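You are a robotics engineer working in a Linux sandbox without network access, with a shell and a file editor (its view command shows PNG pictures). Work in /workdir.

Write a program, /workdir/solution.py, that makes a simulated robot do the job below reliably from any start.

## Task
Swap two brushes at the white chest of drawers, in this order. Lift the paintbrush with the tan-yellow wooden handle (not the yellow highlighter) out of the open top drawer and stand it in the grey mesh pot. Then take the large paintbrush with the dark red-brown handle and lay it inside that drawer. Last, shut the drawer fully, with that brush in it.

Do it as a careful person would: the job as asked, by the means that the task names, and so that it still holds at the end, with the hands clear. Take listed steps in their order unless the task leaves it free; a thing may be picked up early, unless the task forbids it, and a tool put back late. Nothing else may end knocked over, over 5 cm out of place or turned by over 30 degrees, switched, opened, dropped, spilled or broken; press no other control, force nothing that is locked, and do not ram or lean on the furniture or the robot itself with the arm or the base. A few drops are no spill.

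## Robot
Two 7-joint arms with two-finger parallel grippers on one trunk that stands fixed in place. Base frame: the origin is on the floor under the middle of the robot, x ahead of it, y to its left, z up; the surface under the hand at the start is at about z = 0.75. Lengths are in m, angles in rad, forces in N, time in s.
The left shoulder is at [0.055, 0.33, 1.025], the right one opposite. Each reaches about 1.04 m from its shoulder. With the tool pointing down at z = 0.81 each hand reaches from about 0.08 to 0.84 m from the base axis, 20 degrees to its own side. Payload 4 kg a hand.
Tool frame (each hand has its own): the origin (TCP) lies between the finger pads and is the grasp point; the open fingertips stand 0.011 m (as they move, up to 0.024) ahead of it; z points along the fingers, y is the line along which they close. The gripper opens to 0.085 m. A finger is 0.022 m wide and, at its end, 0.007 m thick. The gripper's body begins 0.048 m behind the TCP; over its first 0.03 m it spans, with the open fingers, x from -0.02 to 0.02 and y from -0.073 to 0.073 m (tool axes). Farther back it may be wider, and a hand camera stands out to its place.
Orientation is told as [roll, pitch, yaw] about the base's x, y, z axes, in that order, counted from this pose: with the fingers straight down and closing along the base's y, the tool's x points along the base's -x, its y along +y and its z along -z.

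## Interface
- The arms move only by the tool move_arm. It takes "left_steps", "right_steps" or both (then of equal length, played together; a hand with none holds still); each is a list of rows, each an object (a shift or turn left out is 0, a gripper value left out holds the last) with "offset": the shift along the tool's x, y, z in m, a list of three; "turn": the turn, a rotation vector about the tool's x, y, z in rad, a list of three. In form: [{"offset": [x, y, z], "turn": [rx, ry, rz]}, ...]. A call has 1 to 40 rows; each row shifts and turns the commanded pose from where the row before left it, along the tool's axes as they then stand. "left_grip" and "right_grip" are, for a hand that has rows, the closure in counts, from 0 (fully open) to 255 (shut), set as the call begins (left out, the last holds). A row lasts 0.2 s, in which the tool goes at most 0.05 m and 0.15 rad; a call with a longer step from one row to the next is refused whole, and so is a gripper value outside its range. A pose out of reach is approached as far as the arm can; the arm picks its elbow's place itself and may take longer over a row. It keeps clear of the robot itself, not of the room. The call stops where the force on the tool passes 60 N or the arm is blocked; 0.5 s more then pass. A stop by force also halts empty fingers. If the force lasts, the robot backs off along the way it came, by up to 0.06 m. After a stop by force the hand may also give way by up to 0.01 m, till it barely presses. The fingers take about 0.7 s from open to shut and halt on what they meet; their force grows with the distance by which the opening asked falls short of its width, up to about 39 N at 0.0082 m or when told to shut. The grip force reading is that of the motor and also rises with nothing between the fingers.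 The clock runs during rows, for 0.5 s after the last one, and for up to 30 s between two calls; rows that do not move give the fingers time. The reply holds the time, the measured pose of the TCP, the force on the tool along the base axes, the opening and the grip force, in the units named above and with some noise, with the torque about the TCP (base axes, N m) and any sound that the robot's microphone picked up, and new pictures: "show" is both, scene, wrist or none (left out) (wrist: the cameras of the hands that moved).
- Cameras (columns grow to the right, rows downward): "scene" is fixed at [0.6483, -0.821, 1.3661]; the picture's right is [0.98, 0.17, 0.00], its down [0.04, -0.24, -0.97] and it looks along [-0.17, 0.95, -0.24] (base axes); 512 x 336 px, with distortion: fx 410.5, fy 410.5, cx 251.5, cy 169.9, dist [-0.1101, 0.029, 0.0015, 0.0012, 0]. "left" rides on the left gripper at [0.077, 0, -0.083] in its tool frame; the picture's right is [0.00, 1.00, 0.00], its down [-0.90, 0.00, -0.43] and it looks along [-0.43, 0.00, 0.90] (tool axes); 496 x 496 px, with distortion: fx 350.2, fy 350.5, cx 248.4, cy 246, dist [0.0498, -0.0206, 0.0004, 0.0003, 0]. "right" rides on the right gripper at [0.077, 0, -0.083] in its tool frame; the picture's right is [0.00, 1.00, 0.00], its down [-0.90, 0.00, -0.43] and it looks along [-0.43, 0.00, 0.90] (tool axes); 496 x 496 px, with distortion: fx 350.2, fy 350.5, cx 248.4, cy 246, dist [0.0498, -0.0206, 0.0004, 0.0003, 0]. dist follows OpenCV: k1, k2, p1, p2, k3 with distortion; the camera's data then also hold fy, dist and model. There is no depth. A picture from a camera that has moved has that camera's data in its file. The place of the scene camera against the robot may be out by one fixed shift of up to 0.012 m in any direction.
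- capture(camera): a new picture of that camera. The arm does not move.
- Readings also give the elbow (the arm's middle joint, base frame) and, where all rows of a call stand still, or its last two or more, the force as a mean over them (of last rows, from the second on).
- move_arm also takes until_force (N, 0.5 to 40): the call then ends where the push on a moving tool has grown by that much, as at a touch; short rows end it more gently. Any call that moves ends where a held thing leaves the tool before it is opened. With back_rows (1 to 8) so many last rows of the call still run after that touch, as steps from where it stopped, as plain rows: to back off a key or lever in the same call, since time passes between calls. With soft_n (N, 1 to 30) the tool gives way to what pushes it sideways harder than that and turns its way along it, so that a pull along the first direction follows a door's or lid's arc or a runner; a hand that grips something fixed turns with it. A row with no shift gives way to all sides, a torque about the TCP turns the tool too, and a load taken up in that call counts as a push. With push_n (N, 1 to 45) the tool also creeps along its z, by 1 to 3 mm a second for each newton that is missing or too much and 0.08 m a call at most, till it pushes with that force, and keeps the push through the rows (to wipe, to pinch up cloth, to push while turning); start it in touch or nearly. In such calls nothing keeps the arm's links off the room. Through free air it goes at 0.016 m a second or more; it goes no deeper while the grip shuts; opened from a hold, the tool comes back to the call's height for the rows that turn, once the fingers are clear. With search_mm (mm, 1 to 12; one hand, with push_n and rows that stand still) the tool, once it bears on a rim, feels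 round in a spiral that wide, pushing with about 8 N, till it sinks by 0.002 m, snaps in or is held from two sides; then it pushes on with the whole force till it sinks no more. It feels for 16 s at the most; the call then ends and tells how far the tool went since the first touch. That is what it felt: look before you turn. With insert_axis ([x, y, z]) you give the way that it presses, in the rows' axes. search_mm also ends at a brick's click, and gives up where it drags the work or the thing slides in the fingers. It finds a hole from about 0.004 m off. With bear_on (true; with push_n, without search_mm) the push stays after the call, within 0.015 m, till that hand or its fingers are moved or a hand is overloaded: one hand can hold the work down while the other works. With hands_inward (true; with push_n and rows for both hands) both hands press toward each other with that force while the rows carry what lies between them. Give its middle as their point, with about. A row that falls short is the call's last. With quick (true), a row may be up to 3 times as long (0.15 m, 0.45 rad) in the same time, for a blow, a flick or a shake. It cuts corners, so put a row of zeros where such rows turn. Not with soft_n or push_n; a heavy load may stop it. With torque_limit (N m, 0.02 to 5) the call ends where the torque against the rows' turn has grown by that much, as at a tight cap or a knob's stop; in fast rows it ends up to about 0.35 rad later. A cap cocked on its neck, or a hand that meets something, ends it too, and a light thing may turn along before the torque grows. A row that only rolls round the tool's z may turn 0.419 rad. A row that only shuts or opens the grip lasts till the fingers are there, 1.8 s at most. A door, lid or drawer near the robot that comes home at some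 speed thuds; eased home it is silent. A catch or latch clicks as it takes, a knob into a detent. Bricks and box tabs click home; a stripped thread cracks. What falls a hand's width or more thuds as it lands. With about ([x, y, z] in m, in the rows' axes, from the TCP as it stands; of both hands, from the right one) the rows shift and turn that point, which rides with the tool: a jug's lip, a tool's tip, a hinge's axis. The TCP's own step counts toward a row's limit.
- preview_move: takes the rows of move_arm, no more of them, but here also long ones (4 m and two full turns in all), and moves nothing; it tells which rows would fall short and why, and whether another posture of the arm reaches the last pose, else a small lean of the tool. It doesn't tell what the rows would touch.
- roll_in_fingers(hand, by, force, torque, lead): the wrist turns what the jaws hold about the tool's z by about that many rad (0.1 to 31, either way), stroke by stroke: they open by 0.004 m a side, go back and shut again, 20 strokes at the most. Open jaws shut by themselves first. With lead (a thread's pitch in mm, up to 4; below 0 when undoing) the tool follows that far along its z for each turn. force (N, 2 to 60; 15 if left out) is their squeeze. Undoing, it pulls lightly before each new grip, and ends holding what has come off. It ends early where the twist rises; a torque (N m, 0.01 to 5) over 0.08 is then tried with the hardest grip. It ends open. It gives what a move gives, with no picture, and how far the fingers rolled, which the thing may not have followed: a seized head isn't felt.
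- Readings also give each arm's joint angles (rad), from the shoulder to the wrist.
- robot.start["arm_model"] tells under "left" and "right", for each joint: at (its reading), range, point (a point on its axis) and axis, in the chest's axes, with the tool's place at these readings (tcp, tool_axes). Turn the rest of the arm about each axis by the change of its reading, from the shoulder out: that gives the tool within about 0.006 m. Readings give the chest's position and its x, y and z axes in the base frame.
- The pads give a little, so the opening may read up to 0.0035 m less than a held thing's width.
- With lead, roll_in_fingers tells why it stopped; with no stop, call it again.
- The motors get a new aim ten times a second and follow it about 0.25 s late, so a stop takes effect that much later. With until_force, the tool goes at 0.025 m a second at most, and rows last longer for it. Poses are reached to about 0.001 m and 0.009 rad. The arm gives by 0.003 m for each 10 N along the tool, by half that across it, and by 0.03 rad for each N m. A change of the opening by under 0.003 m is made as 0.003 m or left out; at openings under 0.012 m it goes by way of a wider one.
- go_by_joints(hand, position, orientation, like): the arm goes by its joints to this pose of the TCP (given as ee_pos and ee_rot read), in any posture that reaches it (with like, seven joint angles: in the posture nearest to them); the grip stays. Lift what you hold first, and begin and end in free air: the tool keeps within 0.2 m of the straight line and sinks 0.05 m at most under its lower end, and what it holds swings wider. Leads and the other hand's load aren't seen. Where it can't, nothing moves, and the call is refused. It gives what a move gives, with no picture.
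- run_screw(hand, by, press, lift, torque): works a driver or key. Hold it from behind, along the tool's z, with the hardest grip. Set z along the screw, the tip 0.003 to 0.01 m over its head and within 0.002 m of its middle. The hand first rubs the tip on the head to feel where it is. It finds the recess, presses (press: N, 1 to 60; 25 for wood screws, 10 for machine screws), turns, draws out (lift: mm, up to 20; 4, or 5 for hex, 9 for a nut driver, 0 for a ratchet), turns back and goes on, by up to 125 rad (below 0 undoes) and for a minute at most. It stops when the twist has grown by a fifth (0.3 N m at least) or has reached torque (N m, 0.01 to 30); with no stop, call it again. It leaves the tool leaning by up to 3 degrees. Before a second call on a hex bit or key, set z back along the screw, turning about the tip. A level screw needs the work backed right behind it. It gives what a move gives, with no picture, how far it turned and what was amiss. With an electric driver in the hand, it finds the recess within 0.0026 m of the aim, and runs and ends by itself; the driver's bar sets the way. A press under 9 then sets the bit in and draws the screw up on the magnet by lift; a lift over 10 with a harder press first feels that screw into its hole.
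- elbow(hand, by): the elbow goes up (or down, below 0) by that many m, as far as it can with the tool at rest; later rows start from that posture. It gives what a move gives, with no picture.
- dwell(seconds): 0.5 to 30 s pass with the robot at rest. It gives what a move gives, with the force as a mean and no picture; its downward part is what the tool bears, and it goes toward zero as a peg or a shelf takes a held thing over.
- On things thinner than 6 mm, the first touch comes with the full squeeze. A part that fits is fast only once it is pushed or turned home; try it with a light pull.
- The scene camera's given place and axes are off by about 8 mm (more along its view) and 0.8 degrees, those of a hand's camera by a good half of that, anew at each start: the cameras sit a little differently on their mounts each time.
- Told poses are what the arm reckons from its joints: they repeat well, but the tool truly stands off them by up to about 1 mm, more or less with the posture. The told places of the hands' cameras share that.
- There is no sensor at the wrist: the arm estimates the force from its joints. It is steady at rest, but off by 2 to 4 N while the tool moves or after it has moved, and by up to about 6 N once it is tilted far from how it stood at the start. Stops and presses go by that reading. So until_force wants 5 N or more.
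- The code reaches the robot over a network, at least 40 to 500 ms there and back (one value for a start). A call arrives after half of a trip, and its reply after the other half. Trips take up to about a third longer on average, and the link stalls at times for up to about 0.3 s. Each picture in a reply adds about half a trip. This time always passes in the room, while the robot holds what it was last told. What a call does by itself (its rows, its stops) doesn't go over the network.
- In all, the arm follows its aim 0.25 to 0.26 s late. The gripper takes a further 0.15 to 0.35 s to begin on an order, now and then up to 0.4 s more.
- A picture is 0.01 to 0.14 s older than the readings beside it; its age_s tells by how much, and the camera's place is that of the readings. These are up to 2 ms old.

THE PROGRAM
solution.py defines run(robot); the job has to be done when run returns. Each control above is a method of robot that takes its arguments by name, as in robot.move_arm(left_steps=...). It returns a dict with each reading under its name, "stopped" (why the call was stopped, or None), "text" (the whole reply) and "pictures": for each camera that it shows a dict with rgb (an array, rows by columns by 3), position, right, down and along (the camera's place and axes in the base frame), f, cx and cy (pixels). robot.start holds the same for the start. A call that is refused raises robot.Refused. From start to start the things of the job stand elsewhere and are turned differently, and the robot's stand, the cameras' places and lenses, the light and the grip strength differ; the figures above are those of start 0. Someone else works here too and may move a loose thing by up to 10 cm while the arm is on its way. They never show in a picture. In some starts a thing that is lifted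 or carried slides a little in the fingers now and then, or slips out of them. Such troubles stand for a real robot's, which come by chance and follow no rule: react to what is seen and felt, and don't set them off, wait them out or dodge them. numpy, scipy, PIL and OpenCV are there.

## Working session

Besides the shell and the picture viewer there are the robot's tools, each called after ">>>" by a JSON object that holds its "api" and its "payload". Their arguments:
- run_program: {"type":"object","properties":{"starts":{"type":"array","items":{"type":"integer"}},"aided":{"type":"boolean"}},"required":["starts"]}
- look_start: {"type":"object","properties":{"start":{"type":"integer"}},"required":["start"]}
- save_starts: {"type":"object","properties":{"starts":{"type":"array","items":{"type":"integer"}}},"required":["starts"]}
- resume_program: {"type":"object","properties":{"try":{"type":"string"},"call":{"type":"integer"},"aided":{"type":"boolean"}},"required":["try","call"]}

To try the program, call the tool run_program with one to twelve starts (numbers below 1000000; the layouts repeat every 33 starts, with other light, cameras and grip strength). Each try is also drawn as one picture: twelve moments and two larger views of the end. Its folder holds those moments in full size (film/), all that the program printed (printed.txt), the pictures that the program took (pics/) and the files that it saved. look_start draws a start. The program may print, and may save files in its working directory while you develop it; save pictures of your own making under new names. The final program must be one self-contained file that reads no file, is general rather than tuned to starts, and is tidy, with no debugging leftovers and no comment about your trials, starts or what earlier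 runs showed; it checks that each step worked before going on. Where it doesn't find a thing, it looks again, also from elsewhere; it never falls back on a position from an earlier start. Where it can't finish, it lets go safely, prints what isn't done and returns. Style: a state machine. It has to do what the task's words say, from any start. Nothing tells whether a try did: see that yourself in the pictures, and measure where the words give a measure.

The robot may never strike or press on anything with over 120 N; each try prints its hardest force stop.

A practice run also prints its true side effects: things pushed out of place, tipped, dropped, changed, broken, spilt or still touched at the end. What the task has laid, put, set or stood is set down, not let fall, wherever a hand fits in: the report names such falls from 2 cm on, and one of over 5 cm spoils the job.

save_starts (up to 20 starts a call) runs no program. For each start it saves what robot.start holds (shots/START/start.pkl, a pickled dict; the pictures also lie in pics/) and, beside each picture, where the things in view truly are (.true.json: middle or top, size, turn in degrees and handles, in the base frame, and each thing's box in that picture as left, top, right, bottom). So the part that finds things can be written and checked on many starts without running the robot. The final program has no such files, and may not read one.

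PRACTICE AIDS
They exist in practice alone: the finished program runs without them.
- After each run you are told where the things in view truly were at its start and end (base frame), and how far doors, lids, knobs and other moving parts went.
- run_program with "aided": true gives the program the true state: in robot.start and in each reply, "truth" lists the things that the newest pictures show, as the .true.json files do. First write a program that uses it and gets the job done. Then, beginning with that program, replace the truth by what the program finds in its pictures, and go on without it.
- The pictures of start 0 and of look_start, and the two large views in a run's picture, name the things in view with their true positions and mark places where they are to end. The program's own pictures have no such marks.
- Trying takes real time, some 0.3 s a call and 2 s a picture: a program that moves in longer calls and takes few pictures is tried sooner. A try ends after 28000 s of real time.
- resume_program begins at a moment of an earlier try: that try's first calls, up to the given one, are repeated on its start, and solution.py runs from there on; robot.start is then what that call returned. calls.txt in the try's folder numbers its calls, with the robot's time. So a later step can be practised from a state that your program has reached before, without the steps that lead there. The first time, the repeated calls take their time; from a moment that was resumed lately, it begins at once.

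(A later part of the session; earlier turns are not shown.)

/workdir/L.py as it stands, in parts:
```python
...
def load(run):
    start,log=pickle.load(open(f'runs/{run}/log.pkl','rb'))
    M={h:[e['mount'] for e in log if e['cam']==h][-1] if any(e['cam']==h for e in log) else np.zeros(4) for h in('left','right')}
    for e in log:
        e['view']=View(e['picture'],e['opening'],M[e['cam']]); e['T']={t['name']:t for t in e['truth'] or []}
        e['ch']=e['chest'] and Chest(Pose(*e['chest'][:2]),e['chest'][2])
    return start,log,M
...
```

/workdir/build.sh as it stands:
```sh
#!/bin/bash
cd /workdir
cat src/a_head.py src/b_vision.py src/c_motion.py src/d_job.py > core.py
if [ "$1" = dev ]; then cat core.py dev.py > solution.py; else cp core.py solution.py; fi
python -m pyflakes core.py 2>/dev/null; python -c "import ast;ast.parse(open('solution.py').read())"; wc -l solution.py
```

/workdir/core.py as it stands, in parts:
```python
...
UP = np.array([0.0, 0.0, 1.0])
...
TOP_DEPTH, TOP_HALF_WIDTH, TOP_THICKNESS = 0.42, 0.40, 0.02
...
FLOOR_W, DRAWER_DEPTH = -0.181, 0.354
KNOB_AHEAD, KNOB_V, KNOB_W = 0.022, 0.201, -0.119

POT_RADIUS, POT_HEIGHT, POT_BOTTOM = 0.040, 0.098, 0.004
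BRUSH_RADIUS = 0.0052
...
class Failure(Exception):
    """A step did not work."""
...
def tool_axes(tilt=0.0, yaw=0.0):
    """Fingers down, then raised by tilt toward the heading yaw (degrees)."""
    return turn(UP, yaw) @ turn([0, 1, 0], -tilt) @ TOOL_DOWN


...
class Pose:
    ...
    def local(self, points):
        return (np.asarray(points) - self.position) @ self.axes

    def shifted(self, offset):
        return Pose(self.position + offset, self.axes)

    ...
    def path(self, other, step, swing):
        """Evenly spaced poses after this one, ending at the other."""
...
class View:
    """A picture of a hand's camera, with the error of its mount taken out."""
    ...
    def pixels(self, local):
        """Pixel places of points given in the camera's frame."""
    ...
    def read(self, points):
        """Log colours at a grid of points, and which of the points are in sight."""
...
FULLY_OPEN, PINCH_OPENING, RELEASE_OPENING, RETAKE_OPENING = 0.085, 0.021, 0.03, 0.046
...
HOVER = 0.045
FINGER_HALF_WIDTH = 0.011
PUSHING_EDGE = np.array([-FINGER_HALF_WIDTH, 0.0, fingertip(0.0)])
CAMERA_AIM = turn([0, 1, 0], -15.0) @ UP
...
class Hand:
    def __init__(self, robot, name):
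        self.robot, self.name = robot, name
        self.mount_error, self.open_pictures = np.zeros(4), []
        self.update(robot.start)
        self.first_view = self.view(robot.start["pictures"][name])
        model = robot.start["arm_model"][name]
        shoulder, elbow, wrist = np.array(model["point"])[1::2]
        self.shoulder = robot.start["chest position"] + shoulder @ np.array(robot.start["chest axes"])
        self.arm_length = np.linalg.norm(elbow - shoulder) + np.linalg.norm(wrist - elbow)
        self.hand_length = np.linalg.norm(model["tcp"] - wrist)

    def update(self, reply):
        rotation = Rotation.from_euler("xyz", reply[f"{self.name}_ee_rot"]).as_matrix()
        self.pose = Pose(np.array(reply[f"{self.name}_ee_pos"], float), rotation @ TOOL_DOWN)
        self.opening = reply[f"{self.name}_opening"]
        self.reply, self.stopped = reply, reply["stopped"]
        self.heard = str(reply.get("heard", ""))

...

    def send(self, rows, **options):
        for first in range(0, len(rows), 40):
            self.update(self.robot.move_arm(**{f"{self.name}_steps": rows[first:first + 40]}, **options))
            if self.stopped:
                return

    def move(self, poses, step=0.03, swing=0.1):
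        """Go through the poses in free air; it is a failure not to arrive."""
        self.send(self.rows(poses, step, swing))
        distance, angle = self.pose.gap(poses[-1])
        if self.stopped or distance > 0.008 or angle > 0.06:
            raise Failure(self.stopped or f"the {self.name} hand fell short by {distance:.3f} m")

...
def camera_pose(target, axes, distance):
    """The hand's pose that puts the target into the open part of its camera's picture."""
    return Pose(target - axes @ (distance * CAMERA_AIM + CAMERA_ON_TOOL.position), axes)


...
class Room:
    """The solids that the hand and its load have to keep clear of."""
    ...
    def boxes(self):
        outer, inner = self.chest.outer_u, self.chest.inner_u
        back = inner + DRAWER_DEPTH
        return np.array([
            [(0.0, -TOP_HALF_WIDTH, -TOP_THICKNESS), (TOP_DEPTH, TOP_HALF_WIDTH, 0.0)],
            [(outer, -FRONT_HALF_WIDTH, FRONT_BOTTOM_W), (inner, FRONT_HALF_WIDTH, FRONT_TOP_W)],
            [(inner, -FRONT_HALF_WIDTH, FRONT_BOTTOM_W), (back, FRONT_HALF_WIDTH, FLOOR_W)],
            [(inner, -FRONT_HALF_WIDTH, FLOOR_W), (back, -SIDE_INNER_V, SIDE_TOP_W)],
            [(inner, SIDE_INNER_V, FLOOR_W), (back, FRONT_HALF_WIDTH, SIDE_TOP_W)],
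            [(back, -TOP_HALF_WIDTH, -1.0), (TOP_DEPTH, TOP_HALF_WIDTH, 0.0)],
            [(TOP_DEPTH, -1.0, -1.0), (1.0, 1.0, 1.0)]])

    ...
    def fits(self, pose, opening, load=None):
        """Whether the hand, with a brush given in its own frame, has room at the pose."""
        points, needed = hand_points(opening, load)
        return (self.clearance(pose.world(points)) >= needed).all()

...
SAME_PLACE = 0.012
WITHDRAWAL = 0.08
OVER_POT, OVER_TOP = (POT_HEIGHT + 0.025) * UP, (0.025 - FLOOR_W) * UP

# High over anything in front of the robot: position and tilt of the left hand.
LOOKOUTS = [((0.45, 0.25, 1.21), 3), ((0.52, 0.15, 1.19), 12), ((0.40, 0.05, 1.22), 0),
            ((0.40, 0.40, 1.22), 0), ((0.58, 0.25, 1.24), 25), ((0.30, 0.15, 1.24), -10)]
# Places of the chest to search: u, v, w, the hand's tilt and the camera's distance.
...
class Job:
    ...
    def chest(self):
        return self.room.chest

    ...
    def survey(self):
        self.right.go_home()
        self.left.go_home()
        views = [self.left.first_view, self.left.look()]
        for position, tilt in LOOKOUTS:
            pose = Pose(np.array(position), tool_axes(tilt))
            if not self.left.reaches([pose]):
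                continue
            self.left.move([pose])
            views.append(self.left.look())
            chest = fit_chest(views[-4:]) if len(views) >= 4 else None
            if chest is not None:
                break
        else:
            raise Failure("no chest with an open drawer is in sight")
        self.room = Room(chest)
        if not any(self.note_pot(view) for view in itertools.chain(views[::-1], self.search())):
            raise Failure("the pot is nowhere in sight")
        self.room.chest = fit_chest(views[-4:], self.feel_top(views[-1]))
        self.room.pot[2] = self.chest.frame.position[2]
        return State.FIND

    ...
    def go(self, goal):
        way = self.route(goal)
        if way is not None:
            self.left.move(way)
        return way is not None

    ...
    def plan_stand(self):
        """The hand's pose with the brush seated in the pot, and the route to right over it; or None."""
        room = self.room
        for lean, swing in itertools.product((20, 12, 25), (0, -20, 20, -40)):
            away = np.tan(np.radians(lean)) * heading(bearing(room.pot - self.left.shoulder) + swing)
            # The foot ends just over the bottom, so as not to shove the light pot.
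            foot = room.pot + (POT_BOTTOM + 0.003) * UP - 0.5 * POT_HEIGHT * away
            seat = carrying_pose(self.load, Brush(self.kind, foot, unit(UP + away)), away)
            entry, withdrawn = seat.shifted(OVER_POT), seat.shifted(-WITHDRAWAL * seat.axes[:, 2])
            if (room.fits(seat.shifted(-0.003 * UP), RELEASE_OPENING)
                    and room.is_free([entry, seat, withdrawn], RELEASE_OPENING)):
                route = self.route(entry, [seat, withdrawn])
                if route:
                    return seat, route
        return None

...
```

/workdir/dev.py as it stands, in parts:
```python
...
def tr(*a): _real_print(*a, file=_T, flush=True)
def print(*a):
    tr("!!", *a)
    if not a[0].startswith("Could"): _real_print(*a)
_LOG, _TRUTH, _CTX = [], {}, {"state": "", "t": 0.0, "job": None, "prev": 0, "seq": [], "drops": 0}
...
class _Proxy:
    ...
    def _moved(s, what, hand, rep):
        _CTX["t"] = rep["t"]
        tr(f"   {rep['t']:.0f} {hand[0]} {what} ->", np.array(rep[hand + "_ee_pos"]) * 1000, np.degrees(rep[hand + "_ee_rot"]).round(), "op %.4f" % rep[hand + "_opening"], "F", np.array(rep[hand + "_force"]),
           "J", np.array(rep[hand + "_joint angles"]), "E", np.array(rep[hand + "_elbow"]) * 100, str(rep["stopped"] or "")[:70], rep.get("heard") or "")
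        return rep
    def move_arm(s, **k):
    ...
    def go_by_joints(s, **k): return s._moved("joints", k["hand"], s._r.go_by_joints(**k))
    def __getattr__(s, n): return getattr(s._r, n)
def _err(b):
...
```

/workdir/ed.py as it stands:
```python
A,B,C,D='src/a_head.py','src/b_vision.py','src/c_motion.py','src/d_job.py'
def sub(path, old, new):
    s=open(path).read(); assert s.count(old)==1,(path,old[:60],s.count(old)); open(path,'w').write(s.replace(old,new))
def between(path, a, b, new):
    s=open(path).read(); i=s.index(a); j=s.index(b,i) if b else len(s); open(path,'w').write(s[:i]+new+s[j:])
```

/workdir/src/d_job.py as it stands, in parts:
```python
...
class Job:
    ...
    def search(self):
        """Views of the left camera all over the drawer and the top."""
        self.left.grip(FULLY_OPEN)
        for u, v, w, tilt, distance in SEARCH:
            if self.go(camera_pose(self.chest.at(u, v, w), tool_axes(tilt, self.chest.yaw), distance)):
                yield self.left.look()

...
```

```bash
cd /workdir && cat > t11.py <<'E'
import re,glob,numpy as np
# elbow and joints at the seat and at the withdrawal of every stand
for f in sorted(glob.glob('runs/0[12][0-9]_start*/trace.txt')):
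    L=open(f,errors='ignore').read().split('\n'); st=''
    for i,l in enumerate(L):
        if l.startswith('=='): st=l.split()[1]
        if st=='stand' and 'left_grip=165' in l:
            n=L[i+1]
            g=lambda l:re.search(r'-> (\[.*?\]) (\[.*?\]).*J (\[.*?\]) E (\[.*?\])(.*)',l)
            a=g(n)
            if a and (f.split('/')[1][:3] in ('018','024','025')): print(f.split('/')[1],a.group(1),a.group(3),a.group(4),a.group(5)[:40])
E
python t11.py
```

```text
018_start100 [ 701.5  111.6 1126.3] [ 0.8  0.4  0.7  1.9  0.7 -0.3  2.3] [ 17.   22.3 141.6]   
018_start101 [ 711.2  163.5 1131.7] [-0.4  0.4 -0.8  1.9  2.4  0.4  0.9] [ 22.   39.9 140.8]   
018_start102 [ 727.3  159.1 1166.4] [ 0.7  0.4  0.6  1.5  2.6 -0.5  0.4] [ 18.1  24.5 141.9]   
018_start104 [ 699.2  169.2 1099.2] [ 0.9  0.6  1.   2.2  0.3 -1.   2.5] [ 21.8  13.9 136.5]   
018_start105 [ 701.9  164.2 1120.1] [ 0.8  0.4  0.8  2.   0.6 -0.4  2.4] [ 17.   22.3 141.7]   
018_start106 [ 655.8  167.2 1120.2] [ 1.   0.3  0.9  2.1  0.5 -0.4  2.5] [ 13.3  23.5 142.8]   
018_start107 [ 707.9  170.4 1118.3] [-0.4  0.5 -0.9  1.9  2.4  0.5  0.9] [ 23.2  41.5 139.9]   
018_start108 [ 708.9  215.8 1116.8] [ 0.7  0.4  0.7  2.   0.6 -0.4  2.4] [ 17.7  23.4 141.7]   
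018_start109 [ 705.3  165.4 1118.5] [ 0.8  0.4  0.7  1.9  0.6 -0.4  2.4] [ 17.3  22.3 141.6]   
018_start110 [ 697.8  164.9 1091.1] [ 0.9  0.8  0.9  2.2  0.1 -1.3  2.5] [ 26.1  10.2 131.6]   
018_start111 [ 708.3  120.7 1117.5] [ 0.8  0.4  0.6  1.9  0.6 -0.4  2.4] [ 18.1  22.4 141.4]   
024_start112 [ 706.2  167.  1119.4] [ 0.8  0.4  0.7  1.9  0.6 -0.4  2.4] [ 17.4  23.  141.7]   
024_start113 [ 702.4  116.2 1122. ] [ 0.9  0.4  0.8  1.9  0.7 -0.4  2.3] [ 17.1  20.5 141.1]   
024_start114 [ 710.   169.5 1119.1] [ 0.8  0.4  0.8  1.9  0.7 -0.4  2.3] [ 17.6  21.9 141.4]   
024_start115 [ 703.9  206.6 1125. ] [ 0.7  0.3  0.6  2.   0.6 -0.3  2.5] [ 16.8  25.2 142.4]   
024_start116 [ 694.6  258.6 1086.9] [-0.7  1.3 -1.5  2.2  3.   1.4 -1.8] [ 36.1  60.  114.1]   
024_start117 [ 704.7  167.  1119. ] [ 0.8  0.4  0.8  2.   0.6 -0.4  2.4] [ 17.2  21.7 141.4]   
024_start118 [ 707.4  208.1 1135.7] [ 0.9  0.3  0.9  1.8  1.7 -0.3  1.3] [ 16.   22.7 142.1]   
024_start132 [ 707.8  258.6 1119.1] [ 0.7  0.3  0.7  2.   0.6 -0.4  2.4] [ 17.3  24.9 142.2]   
024_start133 [ 702.6  119.3 1120.2] [ 0.8  0.4  0.7  1.9  0.6 -0.4  2.4] [ 17.3  21.5 141.3]   
024_start134 [ 704.   162.1 1125.1] [ 0.7  0.3  0.6  1.9  0.6 -0.3  2.5] [ 16.9  23.9 142.1]   
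024_start135 [ 707.3  171.9 1117.3] [ 0.9  0.4  0.8  2.   0.7 -0.4  2.3] [ 17.3  20.9 141.1]   
024_start136 [ 707.   122.9 1114.8] [ 0.9  0.4  0.8  1.9  0.6 -0.4  2.3] [ 17.7  20.4 140.9]   
025_start105 [ 702.2  164.4 1119.8] [ 0.8  0.4  0.7  2.   0.6 -0.4  2.4] [ 17.   22.4 141.7]   
025_start116 [ 708.6  255.7 1122.8] [ 0.7  0.3  0.7  2.   0.6 -0.3  2.4] [ 17.1  25.4 142.4]   
025_start136 [ 742.    91.7 1088. ] [-0.6  1.7 -1.8  1.8  2.9  0.6  1.9] [40.2 57.3 98.9]  stopped in row 5 (left hand): the arm w
025_start137 [ 719.6  159.8 1116.2] [ 0.8  0.4  0.8  2.   0.5 -0.5  2.5] [ 19.1  20.6 140.5]   
025_start138 [ 703.6  165.8 1117. ] [ 0.8  0.4  0.8  2.   0.6 -0.4  2.4] [ 17.1  21.4 141.4]   
025_start139 [ 654.5  165.3 1118.4] [ 0.9  0.3  0.8  2.1  0.5 -0.4  2.6] [ 13.5  24.2 143. ]   
025_start140 [ 706.4  166.2 1120.1] [ 0.8  0.4  0.7  1.9  0.6 -0.4  2.4] [ 17.3  22.7 141.7]   
025_start141 [ 704.1  212.4 1118. ] [ 0.8  0.4  0.8  2.   0.6 -0.4  2.4] [ 17.3  23.1 141.8]   
```

```bash
cd /workdir && cat > t12.py <<'E'
import re,glob,numpy as np,collections
best=collections.defaultdict(list)
for f in sorted(glob.glob('runs/0*_start*/trace.txt')):
    cy=None; st=''
    for l in open(f,errors='ignore'):
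        m=re.search(r'fit_chest \[\s*([\d.]+)\s+([-\d.]+)',l)
        if m: cy=float(m.group(2))/1000
        if l.startswith('=='): st=l.split()[1]
        m=re.search(r' l .*-> \[(.*?)\] (\[.*?\]).*J \[(.*?)\] E \[(.*?)\]',l)
        if m and cy is not None:
            E=np.array(m.group(4).split(),float)/100
            best[st].append((round(E[1]-cy,3),round(E[2],2),f.split('/')[1],m.group(3),m.group(2)))
for st,v in best.items():
    v.sort(reverse=True); seen=set(); out=[]
    for x in v:
        if x[2] not in seen: seen.add(x[2]); out.append(x)
    print(st,len(v),'lowest elbow',min(x[1] for x in v))
    for x in out[:4]: print('   ',x)
E
python t12.py; python - <<'E'
import pickle,cv2,numpy as np
s,log=pickle.load(open('/workdir/runs/025_start136/log.pkl','rb'))
ims=[s['pictures']['left']['rgb'],log[1]['picture']['rgb'],log[32]['picture']['rgb']]
cv2.imwrite('/workdir/v/a.png',np.hstack(ims)[...,::-1])
E
```

```text
find 2527 lowest elbow 1.09
    (np.float64(0.349), np.float64(1.35), '014_start51', '-1.3  0.7 -2.   1.8  0.9  1.4  2.5', '[ -0. -20.  -1.]')
    (np.float64(0.265), np.float64(1.32), '024_start116', '-1.2  0.8 -1.6  1.7  0.9  1.1  2.9', '[  0. -22. -15.]')
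    (np.float64(0.262), np.float64(1.34), '022_start108', '-0.9  0.8 -1.3  1.2  0.7  1.8  2.9', '[ 0.  8. -0.]')
    (np.float64(0.253), np.float64(1.39), '008_start14', '-0.6  0.5 -0.9  1.3  0.4  1.6  2.9', '[0. 8. 0.]')
pick 3022 lowest elbow 1.1
    (np.float64(0.281), np.float64(1.21), '008_start13', '-0.5  1.1 -0.9  1.5  0.1  1.3  2. ', '[11. 49. 59.]')
    (np.float64(0.255), np.float64(1.26), '021_start109', '-0.5  1.  -0.9  1.8  0.2  0.3  1.2', '[-6. 40. 96.]')
    (np.float64(0.238), np.float64(1.37), '008_start14', '-0.4  0.6 -1.1  1.9  0.7  0.9  2.7', '[ -0.  -8. -32.]')
    (np.float64(0.225), np.float64(1.39), '013_start34', '-0.4  0.6 -1.   1.5  0.5  1.4  2.5', '[ 0.  0. -0.]')
inspect 346 lowest elbow 1.25
    (np.float64(0.209), np.float64(1.39), '013_start34', '-0.3  0.6 -1.1  1.5  0.5  1.4  2.6', '[ -0.  -0. -10.]')
    (np.float64(0.193), np.float64(1.4), '008_start14', '-0.3  0.5 -0.9  1.5  0.4  1.4  2.6', '[  0.  -0. -10.]')
    (np.float64(0.186), np.float64(1.32), '006_start10', '-0.3  0.8 -1.6  1.4  0.8  1.7  2.3', '[ -0.   0. -15.]')
    (np.float64(0.185), np.float64(1.38), '016_start70', '-0.2  0.6 -0.9  1.3  0.5  1.4  2.6', '[  0.   0. -10.]')
stand 815 lowest elbow 0.99
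    (np.float64(0.373), np.float64(0.99), '025_start136', '-0.6  1.7 -1.8  1.8  2.9  0.6  1.9', '[-178.  -87.  139.]')
    (np.float64(0.276), np.float64(1.21), '024_start116', '-0.9  1.1 -1.6  1.7  3.   0.4 -1.9', '[176.  86. -30.]')
    (np.float64(0.195), np.float64(1.37), '008_start15', '-0.5  0.6 -1.   2.1  2.7  0.8  0.8', '[ -0. -77. -14.]')
    (np.float64(0.194), np.float64(1.4), '013_start34', '-0.3  0.5 -0.8  1.8  2.3  0.4  1. ', '[ -1. -68. -17.]')
review 595 lowest elbow 0.99
    (np.float64(0.373), np.float64(0.99), '025_start136', '-0.6  1.7 -1.8  1.9  2.9  0.6  1.9', '[-162.  -87.  121.]')
    (np.float64(0.306), np.float64(1.34), '006_start7', '-0.9  0.7 -1.9  1.5  1.   1.2  2.6', '[  0. -40. -25.]')
    (np.float64(0.305), np.float64(1.35), '013_start40', '-0.9  0.7 -1.9  1.5  1.   1.2  2.6', '[  0. -40. -25.]')
    (np.float64(0.303), np.float64(1.33), '013_start38', '-0.8  0.8 -1.9  1.4  1.1  1.3  2.6', '[ -0. -40. -25.]')
lay 868 lowest elbow 1.05
    (np.float64(0.254), np.float64(1.33), '018_start107', '-0.6  0.8 -1.6  1.9  1.   0.6  2.8', '[  0. -40. -60.]')
    (np.float64(0.231), np.float64(1.36), '008_start16', '-0.9  0.7 -1.6  2.   0.7  0.7  0. ', '[  0.  32. 121.]')
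    (np.float64(0.224), np.float64(1.3), '023_start100', '-0.3  0.9 -0.5  1.8 -0.4  0.5  1.8', '[-0. 34. 90.]')
    (np.float64(0.221), np.float64(1.36), '021_start109', '-0.6  0.7 -1.3  2.1  0.1  0.4  0.9', '[-0. 41. 92.]')
shut 950 lowest elbow 1.02
    (np.float64(0.293), np.float64(1.36), '022_start106', '-0.9  0.7 -1.9  1.5  1.   1.2  2.6', '[  0. -40. -25.]')
    (np.float64(0.255), np.float64(1.4), '023_start106', '-1.   0.5 -1.7  1.5  0.7  1.   2.8', '[  0. -40. -25.]')
    (np.float64(0.253), np.float64(1.38), '006_start6', '-0.8  0.6 -1.6  1.4  0.8  1.   2.8', '[  0. -40. -24.]')
    (np.float64(0.251), np.float64(1.39), '013_start38', '-0.9  0.5 -1.6  1.5  0.7  1.   2.9', '[  0. -40. -26.]')
recover 226 lowest elbow 0.99
    (np.float64(0.373), np.float64(0.99), '025_start136', '-0.6  1.7 -1.8  1.9  2.9  0.6  1.9', '[-176.  -87.  136.]')
    (np.float64(0.262), np.float64(1.3), '008_start13', '-0.6  0.9 -1.   1.4 -0.1  1.6  1.8', '[11. 50. 59.]')
    (np.float64(0.252), np.float64(1.33), '018_start107', '-0.6  0.8 -1.6  1.9  1.   0.6  2.8', '[  0. -40. -60.]')
    (np.float64(0.246), np.float64(1.4), '008_start14', '-0.5  0.5 -1.3  1.7  0.5  1.2  2.9', '[ -0.  -8. -32.]')
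survey 440 lowest elbow 1.27
    (np.float64(0.161), np.float64(1.41), '013_start34', '-0.1  0.4 -1.   1.   0.5  1.7  2.4', '[  0. -12.  -0.]')
    (np.float64(0.159), np.float64(1.29), '014_start47', '-0.   0.9 -0.8  0.8  0.6  1.6  2.6', '[-0. -0. -0.]')
    (np.float64(0.158), np.float64(1.29), '008_start14', '-0.   0.9 -0.8  0.9  0.6  1.5  2.6', '[-0. -0. -0.]')
    (np.float64(0.155), np.float64(1.41), '025_start136', '-0.1  0.4 -1.   1.   0.5  1.7  2.4', '[  0. -12.  -0.]')
retake 64 lowest elbow 1.25
    (np.float64(0.321), np.float64(1.26), '024_start118', '-1.   1.  -1.1  1.5  2.5 -0.7  2.4', '[  66.  -51. -133.]')
    (np.float64(0.313), np.float64(1.3), '014_start48', '-0.8  0.9 -0.9  1.5  2.2 -0.8  2.6', '[  66.  -51. -135.]')
    (np.float64(0.307), np.float64(1.3), '018_start102', '-0.8  0.9 -0.9  1.4  2.3 -0.9  2.5', '[  66.  -51. -137.]')
    (np.float64(0.251), np.float64(1.3), '016_start66', '-1.   0.9 -0.9  1.5 -0.8  0.8 -0.6', '[  66.  -51. -128.]')
roll 625 lowest elbow 0.98
    (np.float64(0.29), np.float64(1.25), '024_start116', '-1.   1.  -1.1  1.9  1.3  0.7  2.6', '[  0. -22. -17.]')
    (np.float64(0.204), np.float64(1.42), '023_start100', '-0.5  0.4 -0.8  1.6  0.3  1.3  2.8', '[-0. -0.  0.]')
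    (np.float64(0.192), np.float64(1.41), '019_start103', '-0.3  0.4 -0.7  1.5  0.3  1.3  2.7', '[ 0. -0.  1.]')
    (np.float64(0.179), np.float64(1.26), '023_start106', '-0.2  1.  -1.8  1.7  1.   1.1  3. ', '[ -0. -30. -85.]')
```

View /workdir/v/a.png

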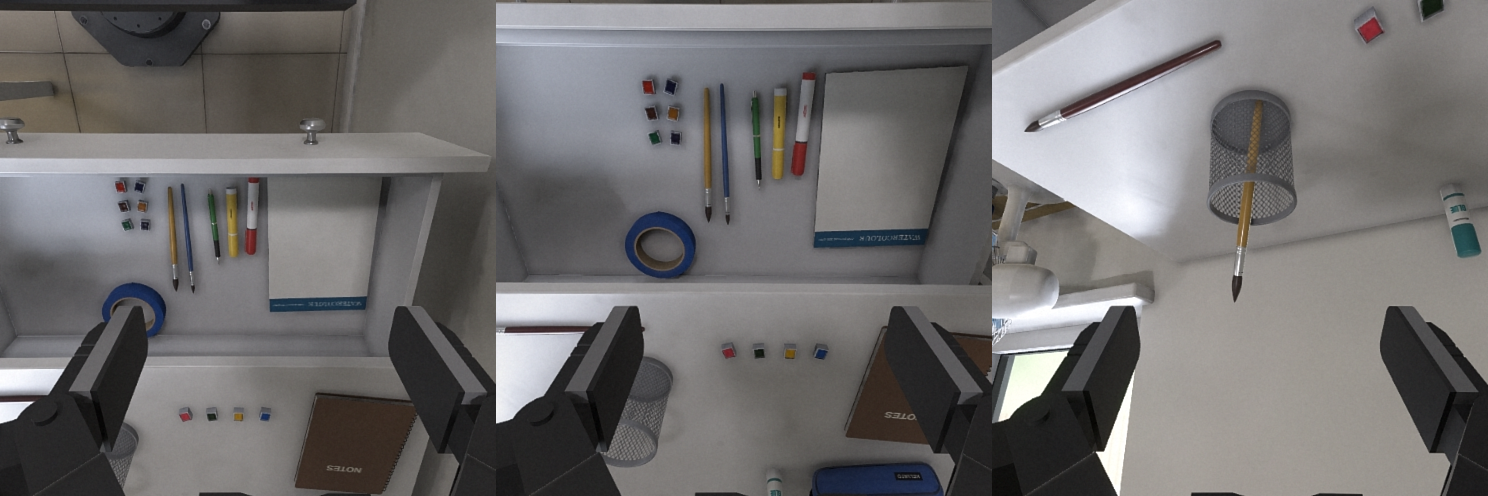

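```bash
cd /workdir && cat > t13.py <<'E'
import re,glob,numpy as np
for f in sorted(glob.glob('runs/0*_start*/trace.txt')):
    if f.split('/')[1][:3] not in ('013','014','018','024','025'): continue
    L=open(f,errors='ignore').read().split('\n'); prev=''; cy=None; last=None
    for i,l in enumerate(L):
        m=re.search(r'fit_chest \[\s*([\d.]+)\s+([-\d.]+)',l)
        if m: cy=float(m.group(2))/1000
        if l.startswith('== stand') and prev=='inspect':
            for n in L[i+1:i+14]:
                m=re.search(r' l .*-> \[(.*?)\] (\[.*?\]).*J \[(.*?)\] E \[(.*?)\]',n)
                if n.startswith('=='): break
                if m:
                    E=np.array(m.group(4).split(),float)/100; J=np.array(m.group(3).split(),float)
                    if abs(J[4])>1.2 or f.split('/')[1][:3]=='025': print(f.split('/')[1],last,'->',m.group(2),J,'v %.2f z %.2f'%(E[1]-cy,E[2]))
                    break
        m=re.search(r' l .*J \[(.*?)\]',l)
        if m: last=m.group(1)
        if l.startswith('=='): prev=l.split()[1]
E
python t13.py | sed 's/  */ /g'; grep -a -n "0.349\|-1.3  0.7 -2.   1.8" -B3 -A2 runs/014_start51/trace.txt | cut -c1-170; tail -5 runs/025_start136/calls.txt; grep -n "^ *1[23][0-9]\b" runs/025_start136/calls.txt | cut -c1-110 | head -24
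```

```text
013_start34 -0.3 0.6 -1.1 1.5 0.5 1.4 2.6 -> [ 1. -69. -19.] [-0.1 0.5 -0.7 1.4 1.3 0.3 2.1] v 0.16 z 1.40
018_start101 0.1 0.3 -0.2 1.6 0.1 1.3 0.4 -> [ -1. -71. -14.] [-0.1 0.4 -0.5 1.5 1.4 0.2 1.9] v 0.10 z 1.41
018_start107 0.2 0.4 -0.4 1.4 0.2 1.3 0.1 -> [ -0. -69. -14.] [-0.2 0.4 -0.6 1.5 1.4 0.2 1.9] v 0.12 z 1.41
024_start116 -0. 0.2 0.1 1.6 -0. 1.3 -2.2 -> [176. 86. -30.] [-0.9 1.1 -1.6 1.7 3. 0.4 -1.9] v 0.28 z 1.21
024_start116 0.5 0.4 0.6 1.4 2.9 -1.4 -3. -> [175. 85. -11.] [-0.5 0.6 -0.9 1.9 3. 0.9 -2.5] v 0.10 z 1.37
024_start116 -0.5 0.8 -1.5 1.3 0.8 1.7 -0.7 -> [-178. 87. -5.] [-0.7 1. -1.5 1.8 2.8 1. -1.9] v 0.21 z 1.26
025_start105 -0.3 0.6 -0.9 1.4 0.4 1.4 2.7 -> [ -1. -69. -14.] [-0. 0.4 -0.4 1.5 1.1 0.1 2.1] v 0.08 z 1.42
025_start116 -0.5 0.5 -0.9 1.4 0.4 1.4 2.9 -> [ -0. -69. -6.] [-0.1 0.4 -0.3 1.5 1. 0.1 2.2] v 0.00 z 1.42
025_start136 -0.1 0.6 -0.9 1.3 0.5 1.5 2.6 -> [-175. -86. 157.] [-0.3 0.7 -1. 1.8 2.9 0.8 0.8] v 0.22 z 1.35
025_start137 -0.3 0.5 -0.8 1.3 0.4 1.4 2.8 -> [ 1. -69. -15.] [ 0. 0.4 -0.3 1.5 1. 0.1 2.3] v 0.08 z 1.42
025_start138 -0.3 0.6 -0.9 1.4 0.4 1.4 2.7 -> [ -0. -69. -14.] [-0. 0.4 -0.4 1.5 1.1 0.2 2.2] v 0.09 z 1.41
025_start139 -0.3 0.4 -0.9 1.5 0.3 1.3 2.8 -> [ 0. -69. -15.] [ 0.2 0.3 -0.1 1.7 1.1 0. 2.1] v 0.07 z 1.43
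025_start140 -0.3 0.6 -0.8 1.3 0.4 1.4 2.8 -> [ -0. -70. -15.] [ 0.1 0.4 -0.3 1.5 1. 0.1 2.2] v 0.08 z 1.42
025_start141 -0.4 0.5 -0.9 1.4 0.4 1.4 2.8 -> [ -0. -70. -10.] [ 0. 0.4 -0.2 1.5 1.1 0.1 2.1] v 0.03 z 1.42
345-   329 l 6r -> [ 487.7  163.6 1182.5] [ -0. -20.  -0.] op 0.0853 F [1.  1.9 1.5] J [-0.   0.2 -0.6  1.3  0.3  1.4  2.6] E [ 12.3  33.9 144.1]  
346-   pic 83find left
347-      find_brush_near None
348:   333 l 9r -> [ 460.9  396.  1094.8] [ -0. -20.  -1.] op 0.0853 F [-0.1 -0.3  0.7] J [-1.3  0.7 -2.   1.8  0.9  1.4  2.5] E [ 11.1  59.4 134.9]  
349-   pic 84find left
350-      find_pot None
--
452-   411 l 6r -> [ 490.1  165.5 1183.3] [  0. -20.  -1.] op 0.0853 F [-0.5 -0.5  0.8] J [-0.1  0.2 -0.6  1.3  0.3  1.4  2.6] E [ 12.3  34.  144.1]  
453-   pic 116find left
454-      find_brush_near None
455:   415 l 9r -> [ 459.9  395.2 1093.6] [  0. -20.  -1.] op 0.0853 F [-0.2  0.2  1.3] J [-1.3  0.7 -2.   1.8  0.9  1.4  2.5] E [ 11.2  59.4 134.9]  
456-   pic 117find left
457-      find_pot None
228 371.9 s move_arm
229 372.9 s move_arm
230 377.2 s move_arm
231 381.4 s move_arm
232 383.3 s move_arm
120:120 200.4 s capture
121:121 201.9 s move_arm
122:122 206.8 s move_arm
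123:123 207.0 s preview_move
124:124 208.8 s move_arm
125:125 209.1 s preview_move
126:126 212.4 s move_arm
127:127 212.7 s capture
128:128 213.6 s preview_move
129:129 219.2 s move_arm
130:130 219.4 s preview_move
131:131 224.3 s move_arm
132:132 224.5 s capture
133:133 225.5 s preview_move
134:134 225.8 s preview_move
135:135 226.0 s preview_move
136:136 226.3 s preview_move
137:137 226.8 s preview_move
138:138 227.1 s preview_move
139:139 227.4 s preview_move
```

```bash
cd /workdir && rm -rf src_bak3 && cp -r src src_bak3 && cat > e31.py <<'E'
from ed import *
sub(A,'''KNOB_AHEAD, KNOB_V, KNOB_W = 0.022, 0.201, -0.119
''','''KNOB_AHEAD, KNOB_V, KNOB_W = 0.022, 0.201, -0.119
WALL_V = 0.415      # the chest stands in a corner, with walls behind it and to its left
''')
sub(C,'''FINGER_HALF_WIDTH = 0.011
''','''FINGER_HALF_WIDTH, ELBOW_RADIUS = 0.011, 0.047
ELBOW_SWING = {"offset": 1.2, "turn": 0.35}     # the elbow's way for each m and each rad of the tool
''')
sub(C,'''        self.mount_error, self.open_pictures = np.zeros(4), []
''','''        self.mount_error, self.open_pictures = np.zeros(4), []
        self.wall = None        # a frame on the wall beside the elbow, its y pointing into that wall
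''')
sub(C,'''        self.opening = reply[f"{self.name}_opening"]
''','''        self.opening, self.elbow = reply[f"{self.name}_opening"], reply[f"{self.name}_elbow"]
''')
between(C,"    def send(self, rows","    def move(self, poses",'''    def elbow_room(self):
        return np.inf if self.wall is None else -self.wall.local(self.elbow)[1] - ELBOW_RADIUS

    def send(self, rows, **options):
        """Play the rows, in calls that are too short to swing the elbow into the wall."""
        while rows:
            room = self.elbow_room()
            swings = [max(way * np.linalg.norm(row.get(part, 0.0)) for part, way in ELBOW_SWING.items())
                      for row in rows[:40]]
            count = max(1, np.searchsorted(np.cumsum(swings), room))
            self.update(self.robot.move_arm(**{f"{self.name}_steps": rows[:count]}, **options))
            if self.stopped:
                return
            if self.elbow_room() < min(room - 0.002, 0.06):
                self.update(self.robot.elbow(hand=self.name, by=0.08))
                if self.elbow_room() < 0.03:
                    raise Failure("the elbow comes too near the wall")
            rows = rows[count:]

''')
sub(C,'''            [(TOP_DEPTH, -1.0, -1.0), (1.0, 1.0, 1.0)]])''','''            [(TOP_DEPTH, -1.0, -1.0), (1.0, 1.0, 1.0)],
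            [(-1.0, WALL_V, -1.0), (1.0, 1.0, 1.0)]])''')
sub(D,'''        self.room = Room(chest)
''','''        self.room = Room(chest)
        self.left.wall = chest.frame.shifted(WALL_V * chest.frame.axes[:, 1])
''')
sub(D,'''((0.40, 0.40, 1.22), 0)''','''((0.40, 0.32, 1.22), 0)''')
sub(D,'''itertools.product((20, 12, 25), (0, -20, 20, -40)):''','''itertools.product((20, 25, 12), (0, -20, 20, -40)):''')
sub(D,'''            if (room.fits(seat.shifted(-0.003 * UP), RELEASE_OPENING)
''','''            if (-seat.axes[2, 2] > LEAST_DIP and room.fits(seat.shifted(-0.003 * UP), RELEASE_OPENING)
''')
sub(D,'''WITHDRAWAL = 0.08
''','''WITHDRAWAL = 0.08
LEAST_DIP = np.sin(np.radians(14))      # with flatter fingers over the pot the wrist winds to its end
''')
sub('dev.py','''    def __getattr__(s, n)''','''    def elbow(s, **k): return s._moved("ELBOW", k["hand"], s._r.elbow(**k))
    def __getattr__(s, n)''')
E
python e31.py && ./build.sh dev && cat >> solution.py <<'E'
def run(robot):
    job = _CTX["job"] = Job(_Proxy(robot)); job.survey(); left = job.left; ch = job.chest
    left.look = lambda: None
    for k in range(2):
        try:
            for v in job.search(): tr("   room %.3f" % left.elbow_room())
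        except Failure as f: tr("FAIL", f)
        for tilt, yaw in ((40, 15), (40, -25), (50, -5), (30, 35), (55, -35)):
            try: tr("  review pose", tilt, yaw, job.go(camera_pose(job.room.pot + 0.07 * UP, tool_axes(tilt, ch.yaw + yaw), 0.33)), "room %.3f" % left.elbow_room())
            except Failure as f: tr("FAIL", f)
E
python - <<'E'
import pickle,cv2,numpy as np,sys
sys.path.insert(0,'/workdir')
from core import *
s,log=pickle.load(open('/workdir/runs/025_start136/log.pkl','rb'))
p=s['pictures']['left']; v=View(p,.085,log[2]['mount']); im=cv2.resize(p['rgb'][...,::-1].copy(),None,fx=2,fy=2)
for y,c in ((0.60,(0,255,0)),(0.615,(0,0,255)),(0.64,(255,0,0))):
    pts=np.array([[x,y,0.0] for x in np.arange(-0.1,0.25,0.03)]); px=v.pixels(v.camera.local(pts))*2
    for q in px: cv2.circle(im,tuple(int(a) for a in q),1,c,-1)
cv2.imwrite('/workdir/v/a.png',cv2.resize(im[0:280,600:900],None,fx=2,fy=2))
E
grep -ah fit_chest runs/0*/trace.txt | awk '{print int(($3+12)/25)*25}' | sort | uniq -c
```

```text
1789 solution.py
     45 200
    100 250
     29 300
     15 350
```

View /workdir/v/a.png

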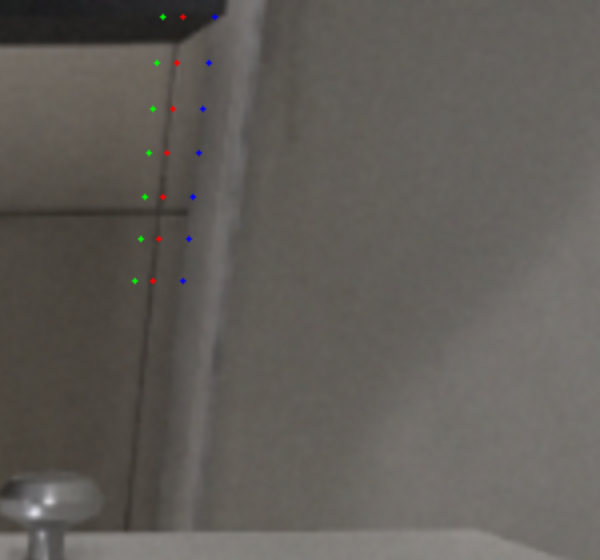

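>>> {"api": "run_program", "payload": {"starts": [136], "aided": true}}

```text
start 136: the program ran to its end; ended at 152 s after 97 calls; force stops 0; side effects: none; picture: runs/026_start136/film.png
truly, at the start (base frame, m): mop paintbrush middle [0.51, 0.184, 0.775], turned -2.0 degrees; brush pot middle [0.765, 0.1, 0.999], turned -90.0 degrees; large round paintbrush middle [0.675, -0.001, 0.955], turned -90.0 degrees; top supply chest drawer inside top [0.539, 0.2, 0.769], turned -90.0 degrees; top supply chest drawer middle [0.478, 0.2, 0.81], slid to 0.3 (shut 0.0, open 0.343)
truly, at the end (base frame, m): mop paintbrush middle [0.51, 0.184, 0.775], turned -2.0 degrees; brush pot middle [0.765, 0.1, 0.999], turned -90.0 degrees; large round paintbrush middle [0.675, -0.001, 0.955], turned -90.0 degrees; top supply chest drawer inside top [0.539, 0.2, 0.769], turned -90.0 degrees; top supply chest drawer middle [0.478, 0.2, 0.81], slid to 0.3 (shut 0.0, open 0.343); spare rose paint pan middle [0.71, 0.22, 0.955], turned -72.0 degrees; spare sap green paint pan middle [0.71, 0.26, 0.955], turned -82.0 degrees; spare lemon yellow paint pan middle [0.71, 0.3, 0.955], turned -92.0 degrees; spare cerulean paint pan middle [0.71, 0.34, 0.955], turned -102.0 degrees; notebook middle [0.78, 0.48, 0.956], turned -96.0 degrees; old round paintbrush middle [0.51, 0.21, 0.773], turned 1.0 degrees; spare masking tape middle [0.649, 0.1, 0.782], turned -90.0 degrees; pen middle [0.483, 0.256, 0.774], turned 4.0 degrees; highlighter middle [0.471, 0.288, 0.778], turned 1.0 degrees; spare violet paint pan middle [0.475, 0.14, 0.774], turned -98.0 degrees; spare viridian paint pan middle [0.475, 0.11, 0.774], turned -75.0 degrees
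truly, parts that move: top supply chest drawer slides from 0 (shut) to 343 (open) mm: 300 at the start, 300 to 300 on the way, 300 at the end
```

```bash
cd /workdir && sed -n '/left_grip=0/,$p' runs/026_start136/trace.txt | sed 's/ op 0.08.. F \[[^]]*\]//; s/  */ /g' | cut -c1-135 | head -64
```

```text
 40 l 1r left_grip=0 -> [ 659.6 180.5 1015.1] [-0. 0. 0.] J [ 0. 0.9 -0.8 0.7 0.6 1.7 2.7] E [ 38.7 33.2 129. ] 
 43 l 6r -> [ 532.1 157.3 1132.6] [-0. 6. 0.] J [ 0. 0.7 -0.8 0.8 0.4 1.9 2.5] E [ 31.4 33.3 136. ] 
 44 l 2r -> [ 489.3 148.5 1171.4] [0. 8. 1.] J [ 0. 0.6 -0.8 0.8 0.4 2. 2.5] E [ 29.3 32.7 137.5] 
 room 0.240
 47 l 6r -> [ 591.3 50.6 1183. ] [ 0. -25. -0.] J [ 0.3 0.5 -0.7 0.9 0.7 1.5 2.3] E [ 26.3 28.3 139. ] 
 room 0.284
 51 l 7r -> [ 588.6 259.2 1183.5] [ 0. -25. 0.] J [-0.4 0.3 -0.9 1.2 0.4 1.3 2.7] E [ 17.3 38.6 142.6] 
 53 l 3r -> [ 588.1 348.3 1183. ] [ 0. -25. 0.] J [-0.6 0.3 -0.9 1.3 0.3 1.2 3. ] E [ 15.1 40.7 142.8] 
 room 0.160
 55 l 4r -> [ 518.6 363.2 1096.5] [-0. -3. 0.] J [-0.6 0.4 -0.8 1.3 0.3 1.5 3. ] E [ 19.5 42.9 141.1] 
 57 l 2r -> [ 484. 370.2 1053.6] [-0. 8. 0.] J [-0.6 0.5 -0.8 1.3 0.3 1.6 2.9] E [ 22.2 44.2 139.7] 
 room 0.125
 58 l 3r -> [ 484.4 285.1 1053.3] [0. 8. 0.] J [-0.4 0.5 -0.8 1.3 0.3 1.6 2.7] E [ 24.2 41.1 139.6] 
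 60 l 4r -> [ 484.6 170.4 1052.4] [0. 8. 0.] J [-0.1 0.6 -0.8 1.2 0.3 1.6 2.5] E [ 28. 36.1 138.2] 
 62 l 6r -> [ 485.8 -0.5 1051.6] [0. 8. 0.] J [ 0.3 0.8 -0.7 0.9 0.4 1.7 2.2] E [ 33.3 24.3 133.3] 
 room 0.324
 64 l 5r -> [ 452.6 50.4 1094.5] [ -0. -20. 0.] J [ 0.2 0.3 -0.8 1.5 0.5 1.2 2.1] E [ 17.7 31.2 142.9] 
 room 0.255
 67 l 7r -> [ 453.8 258.1 1094. ] [ 0. -20. 0.] J [-0.3 -0. -0.6 1.8 0.1 1. 2.9] E [ 4.9 33.3 144.5] 
 71 l 3r -> [ 453.7 348.8 1094.6] [ 0. -20. 0.] J [ 1. -0.1 0.9 1.8 0.1 1. 3.1] E [ 4. 37.5 144.3] 
 room 0.191
 73 l 5r -> [ 518.1 224.2 1124.2] [ 0. -28. 0.] J [1.1 0. 0.8 1.7 0.1 1. 2.8] E [ 7.8 31.3 144.5] 
 75 l 7r -> [ 609.1 50.1 1165.9] [ 0. -37. 0.] J [1.1 0.4 0.8 1.3 0. 1. 2.6] E [ 13.7 18.1 141.1] 
 76 l 2r -> [ 635.1 0.9 1177.4] [ 0. -40. 0.] J [1.1 0.5 0.7 1.1 0. 1. 2.6] E [ 15.9 14.7 139. ] 
 room 0.419
 80 l 10r -> [ 633.5 298.6 1176. ] [ -1. -40. 0.] J [0.2 0.1 0.1 1.5 0. 0.8 3.1] E [ 12.1 32.4 144.1] 
 room 0.242
 82 l 7r -> [ 618.2 112.5 1190.1] [ 0. -40. 12.] J [0.7 0.3 0.1 1.2 0.5 1.1 2.2] E [ 16.7 25.1 142.4] 
 84 l 2r -> [ 614.3 59.8 1194.9] [ 0. -40. 15.] J [0.8 0.4 0.1 1.1 0.5 1.3 2.1] E [ 18.4 21. 140.8] 
 review pose 40 15 True room 0.356
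 87 l 8r -> [ 622.9 167.5 1195.2] [ 0. -40. -25.] J [-0.5 0.3 -1.1 1.4 0.4 0.9 3.1] E [ 17. 40.7 142.4] 
 review pose 40 -25 True room 0.159
 90 l 4r -> [ 579.7 116.2 1165.1] [ -0. -50. -5.] J [ 0. 0.1 -0.7 1.7 0.8 0.7 2.1] E [ 11.3 33.6 144.2] 
 review pose 50 -5 True room 0.230
 review pose 30 35 False room 0.230
 92 l 6r -> [ 603.4 212.5 1149.6] [ 0. -55. -35.] J [-1.1 0.6 -1.6 1.8 0.7 0.4 3. ] E [ 15. 55. 137.3] 
 94 l ELBOW -> [ 603.1 212.8 1148.8] [ 0. -55. -35.] J [-1.1 0.6 -1.6 1.8 0.7 0.4 3. ] E [ 14.9 55. 137.3] 
FAIL the elbow comes too near the wall
 95 l 1r -> [ 594.3 207.3 1151.3] [ -2. -50. -31.] J [-1.1 0.6 -1.7 1.8 0.7 0.6 3. ] E [ 15.3 53.6 138. ] 
 96 l 1r -> [ 585.9 203.7 1152.4] [ -3. -45. -27.] J [-1. 0.6 -1.7 1.7 0.7 0.7 2.9] E [ 16.1 52.7 138.3] 
 97 l 1r -> [ 576.8 197.8 1155. ] [ -5. -41. -24.] J [-1. 0.6 -1.7 1.6 0.7 0.9 2.8] E [ 17.4 51.8 138.4] 
 98 l 1r -> [ 568.4 193.4 1155.7] [ -5. -36. -21.] J [-0.9 0.5 -1.6 1.6 0.7 1. 2.8] E [ 18.1 50. 139.1] 
 99 l 1r -> [ 560.1 188.5 1158.5] [ -6. -31. -19.] J [-0.8 0.5 -1.6 1.5 0.6 1.1 2.7] E [ 19.2 48.3 139.4] 
 100 l 2r -> [ 542.1 179.1 1161.7] [ -5. -21. -14.] J [-0.6 0.5 -1.4 1.3 0.6 1.4 2.7] E [ 21.8 45. 139.6] 
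 102 l 3r -> [ 516.6 164.2 1167.2] [-3. -6. -7.] J [-0.3 0.6 -1.3 1. 0.6 1.7 2.5] E [ 27.2 39.8 138.2] 
 103 l 3r -> [ 490.4 149.9 1173. ] [0. 8. 0.] J [-0. 0.7 -1.1 0.8 0.5 2.1 2.4] E [ 31.4 34. 136.1] 
 room 0.227
 106 l 6r -> [ 589.9 50. 1182.6] [ 0. -25. -0.] J [ 0.2 0.6 -1. 0.9 0.8 1.6 2.3] E [ 28.3 29.6 138. ] 
 room 0.271
 109 l 7r -> [ 588.6 260.1 1182.7] [ -0. -25. 0.] J [-0.5 0.4 -1.1 1.2 0.6 1.3 2.6] E [ 18.9 41.8 141.6] 
 110 l 3r -> [ 588.8 350.4 1182.5] [ -0. -25. 0.] J [-0.8 0.4 -1.2 1.3 0.5 1.3 2.8] E [ 16.4 45.4 141.3] 
 room 0.113
 112 l 3r -> [ 535.5 359.5 1117.8] [-0. -8. 0.] J [-0.7 0.5 -1.2 1.3 0.5 1.5 2.8] E [ 19.6 46.8 139.9] 
 113 l 2r -> [ 500.3 366.5 1074.3] [0. 2. 1.] J [-0.7 0.6 -1.1 1.3 0.5 1.6 2.8] E [ 22. 47.9 138.5] 
 114 l 1r -> [ 483.2 368.2 1054.1] [0. 8. 1.] J [-0.7 0.6 -1.1 1.3 0.5 1.6 2.8] E [ 23.4 48.4 137.6] 
 room 0.083
 115 l 2r -> [ 483.5 312.3 1053.5] [0. 8. 0.] J [-0.6 0.6 -1.1 1.3 0.5 1.6 2.7] E [ 25.1 46.1 137.7] 
 117 l 3r -> [ 483.9 226.7 1053. ] [0. 8. 0.] J [-0.4 0.6 -1.1 1.3 0.4 1.6 2.5] E [ 28. 42. 137.2] 
 118 l 4r -> [ 483.8 112.8 1052.3] [-0. 8. 0.] J [-0. 0.7 -1. 1.2 0.5 1.7 2.3] E [ 32.1 35. 135.4] 
 120 l 4r -> [ 484.5 -0.4 1053. ] [0. 8. 0.] J [ 0.3 0.8 -0.9 0.9 0.5 1.8 2.2] E [ 35. 25.6 132.1] 
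 room 0.311
 123 l 5r -> [ 453.6 49.5 1094.3] [ -0. -20. 0.] J [ 0.1 0.4 -1. 1.5 0.6 1.3 2. ] E [ 20.6 32.8 142. ] 
 room 0.239
 125 l 6r -> [ 453.8 229.3 1094.8] [ -0. -20. 0.] J [-0.7 0. -1. 1.8 0.2 1. 2.8] E [ 5.8 34. 144.6] 
```

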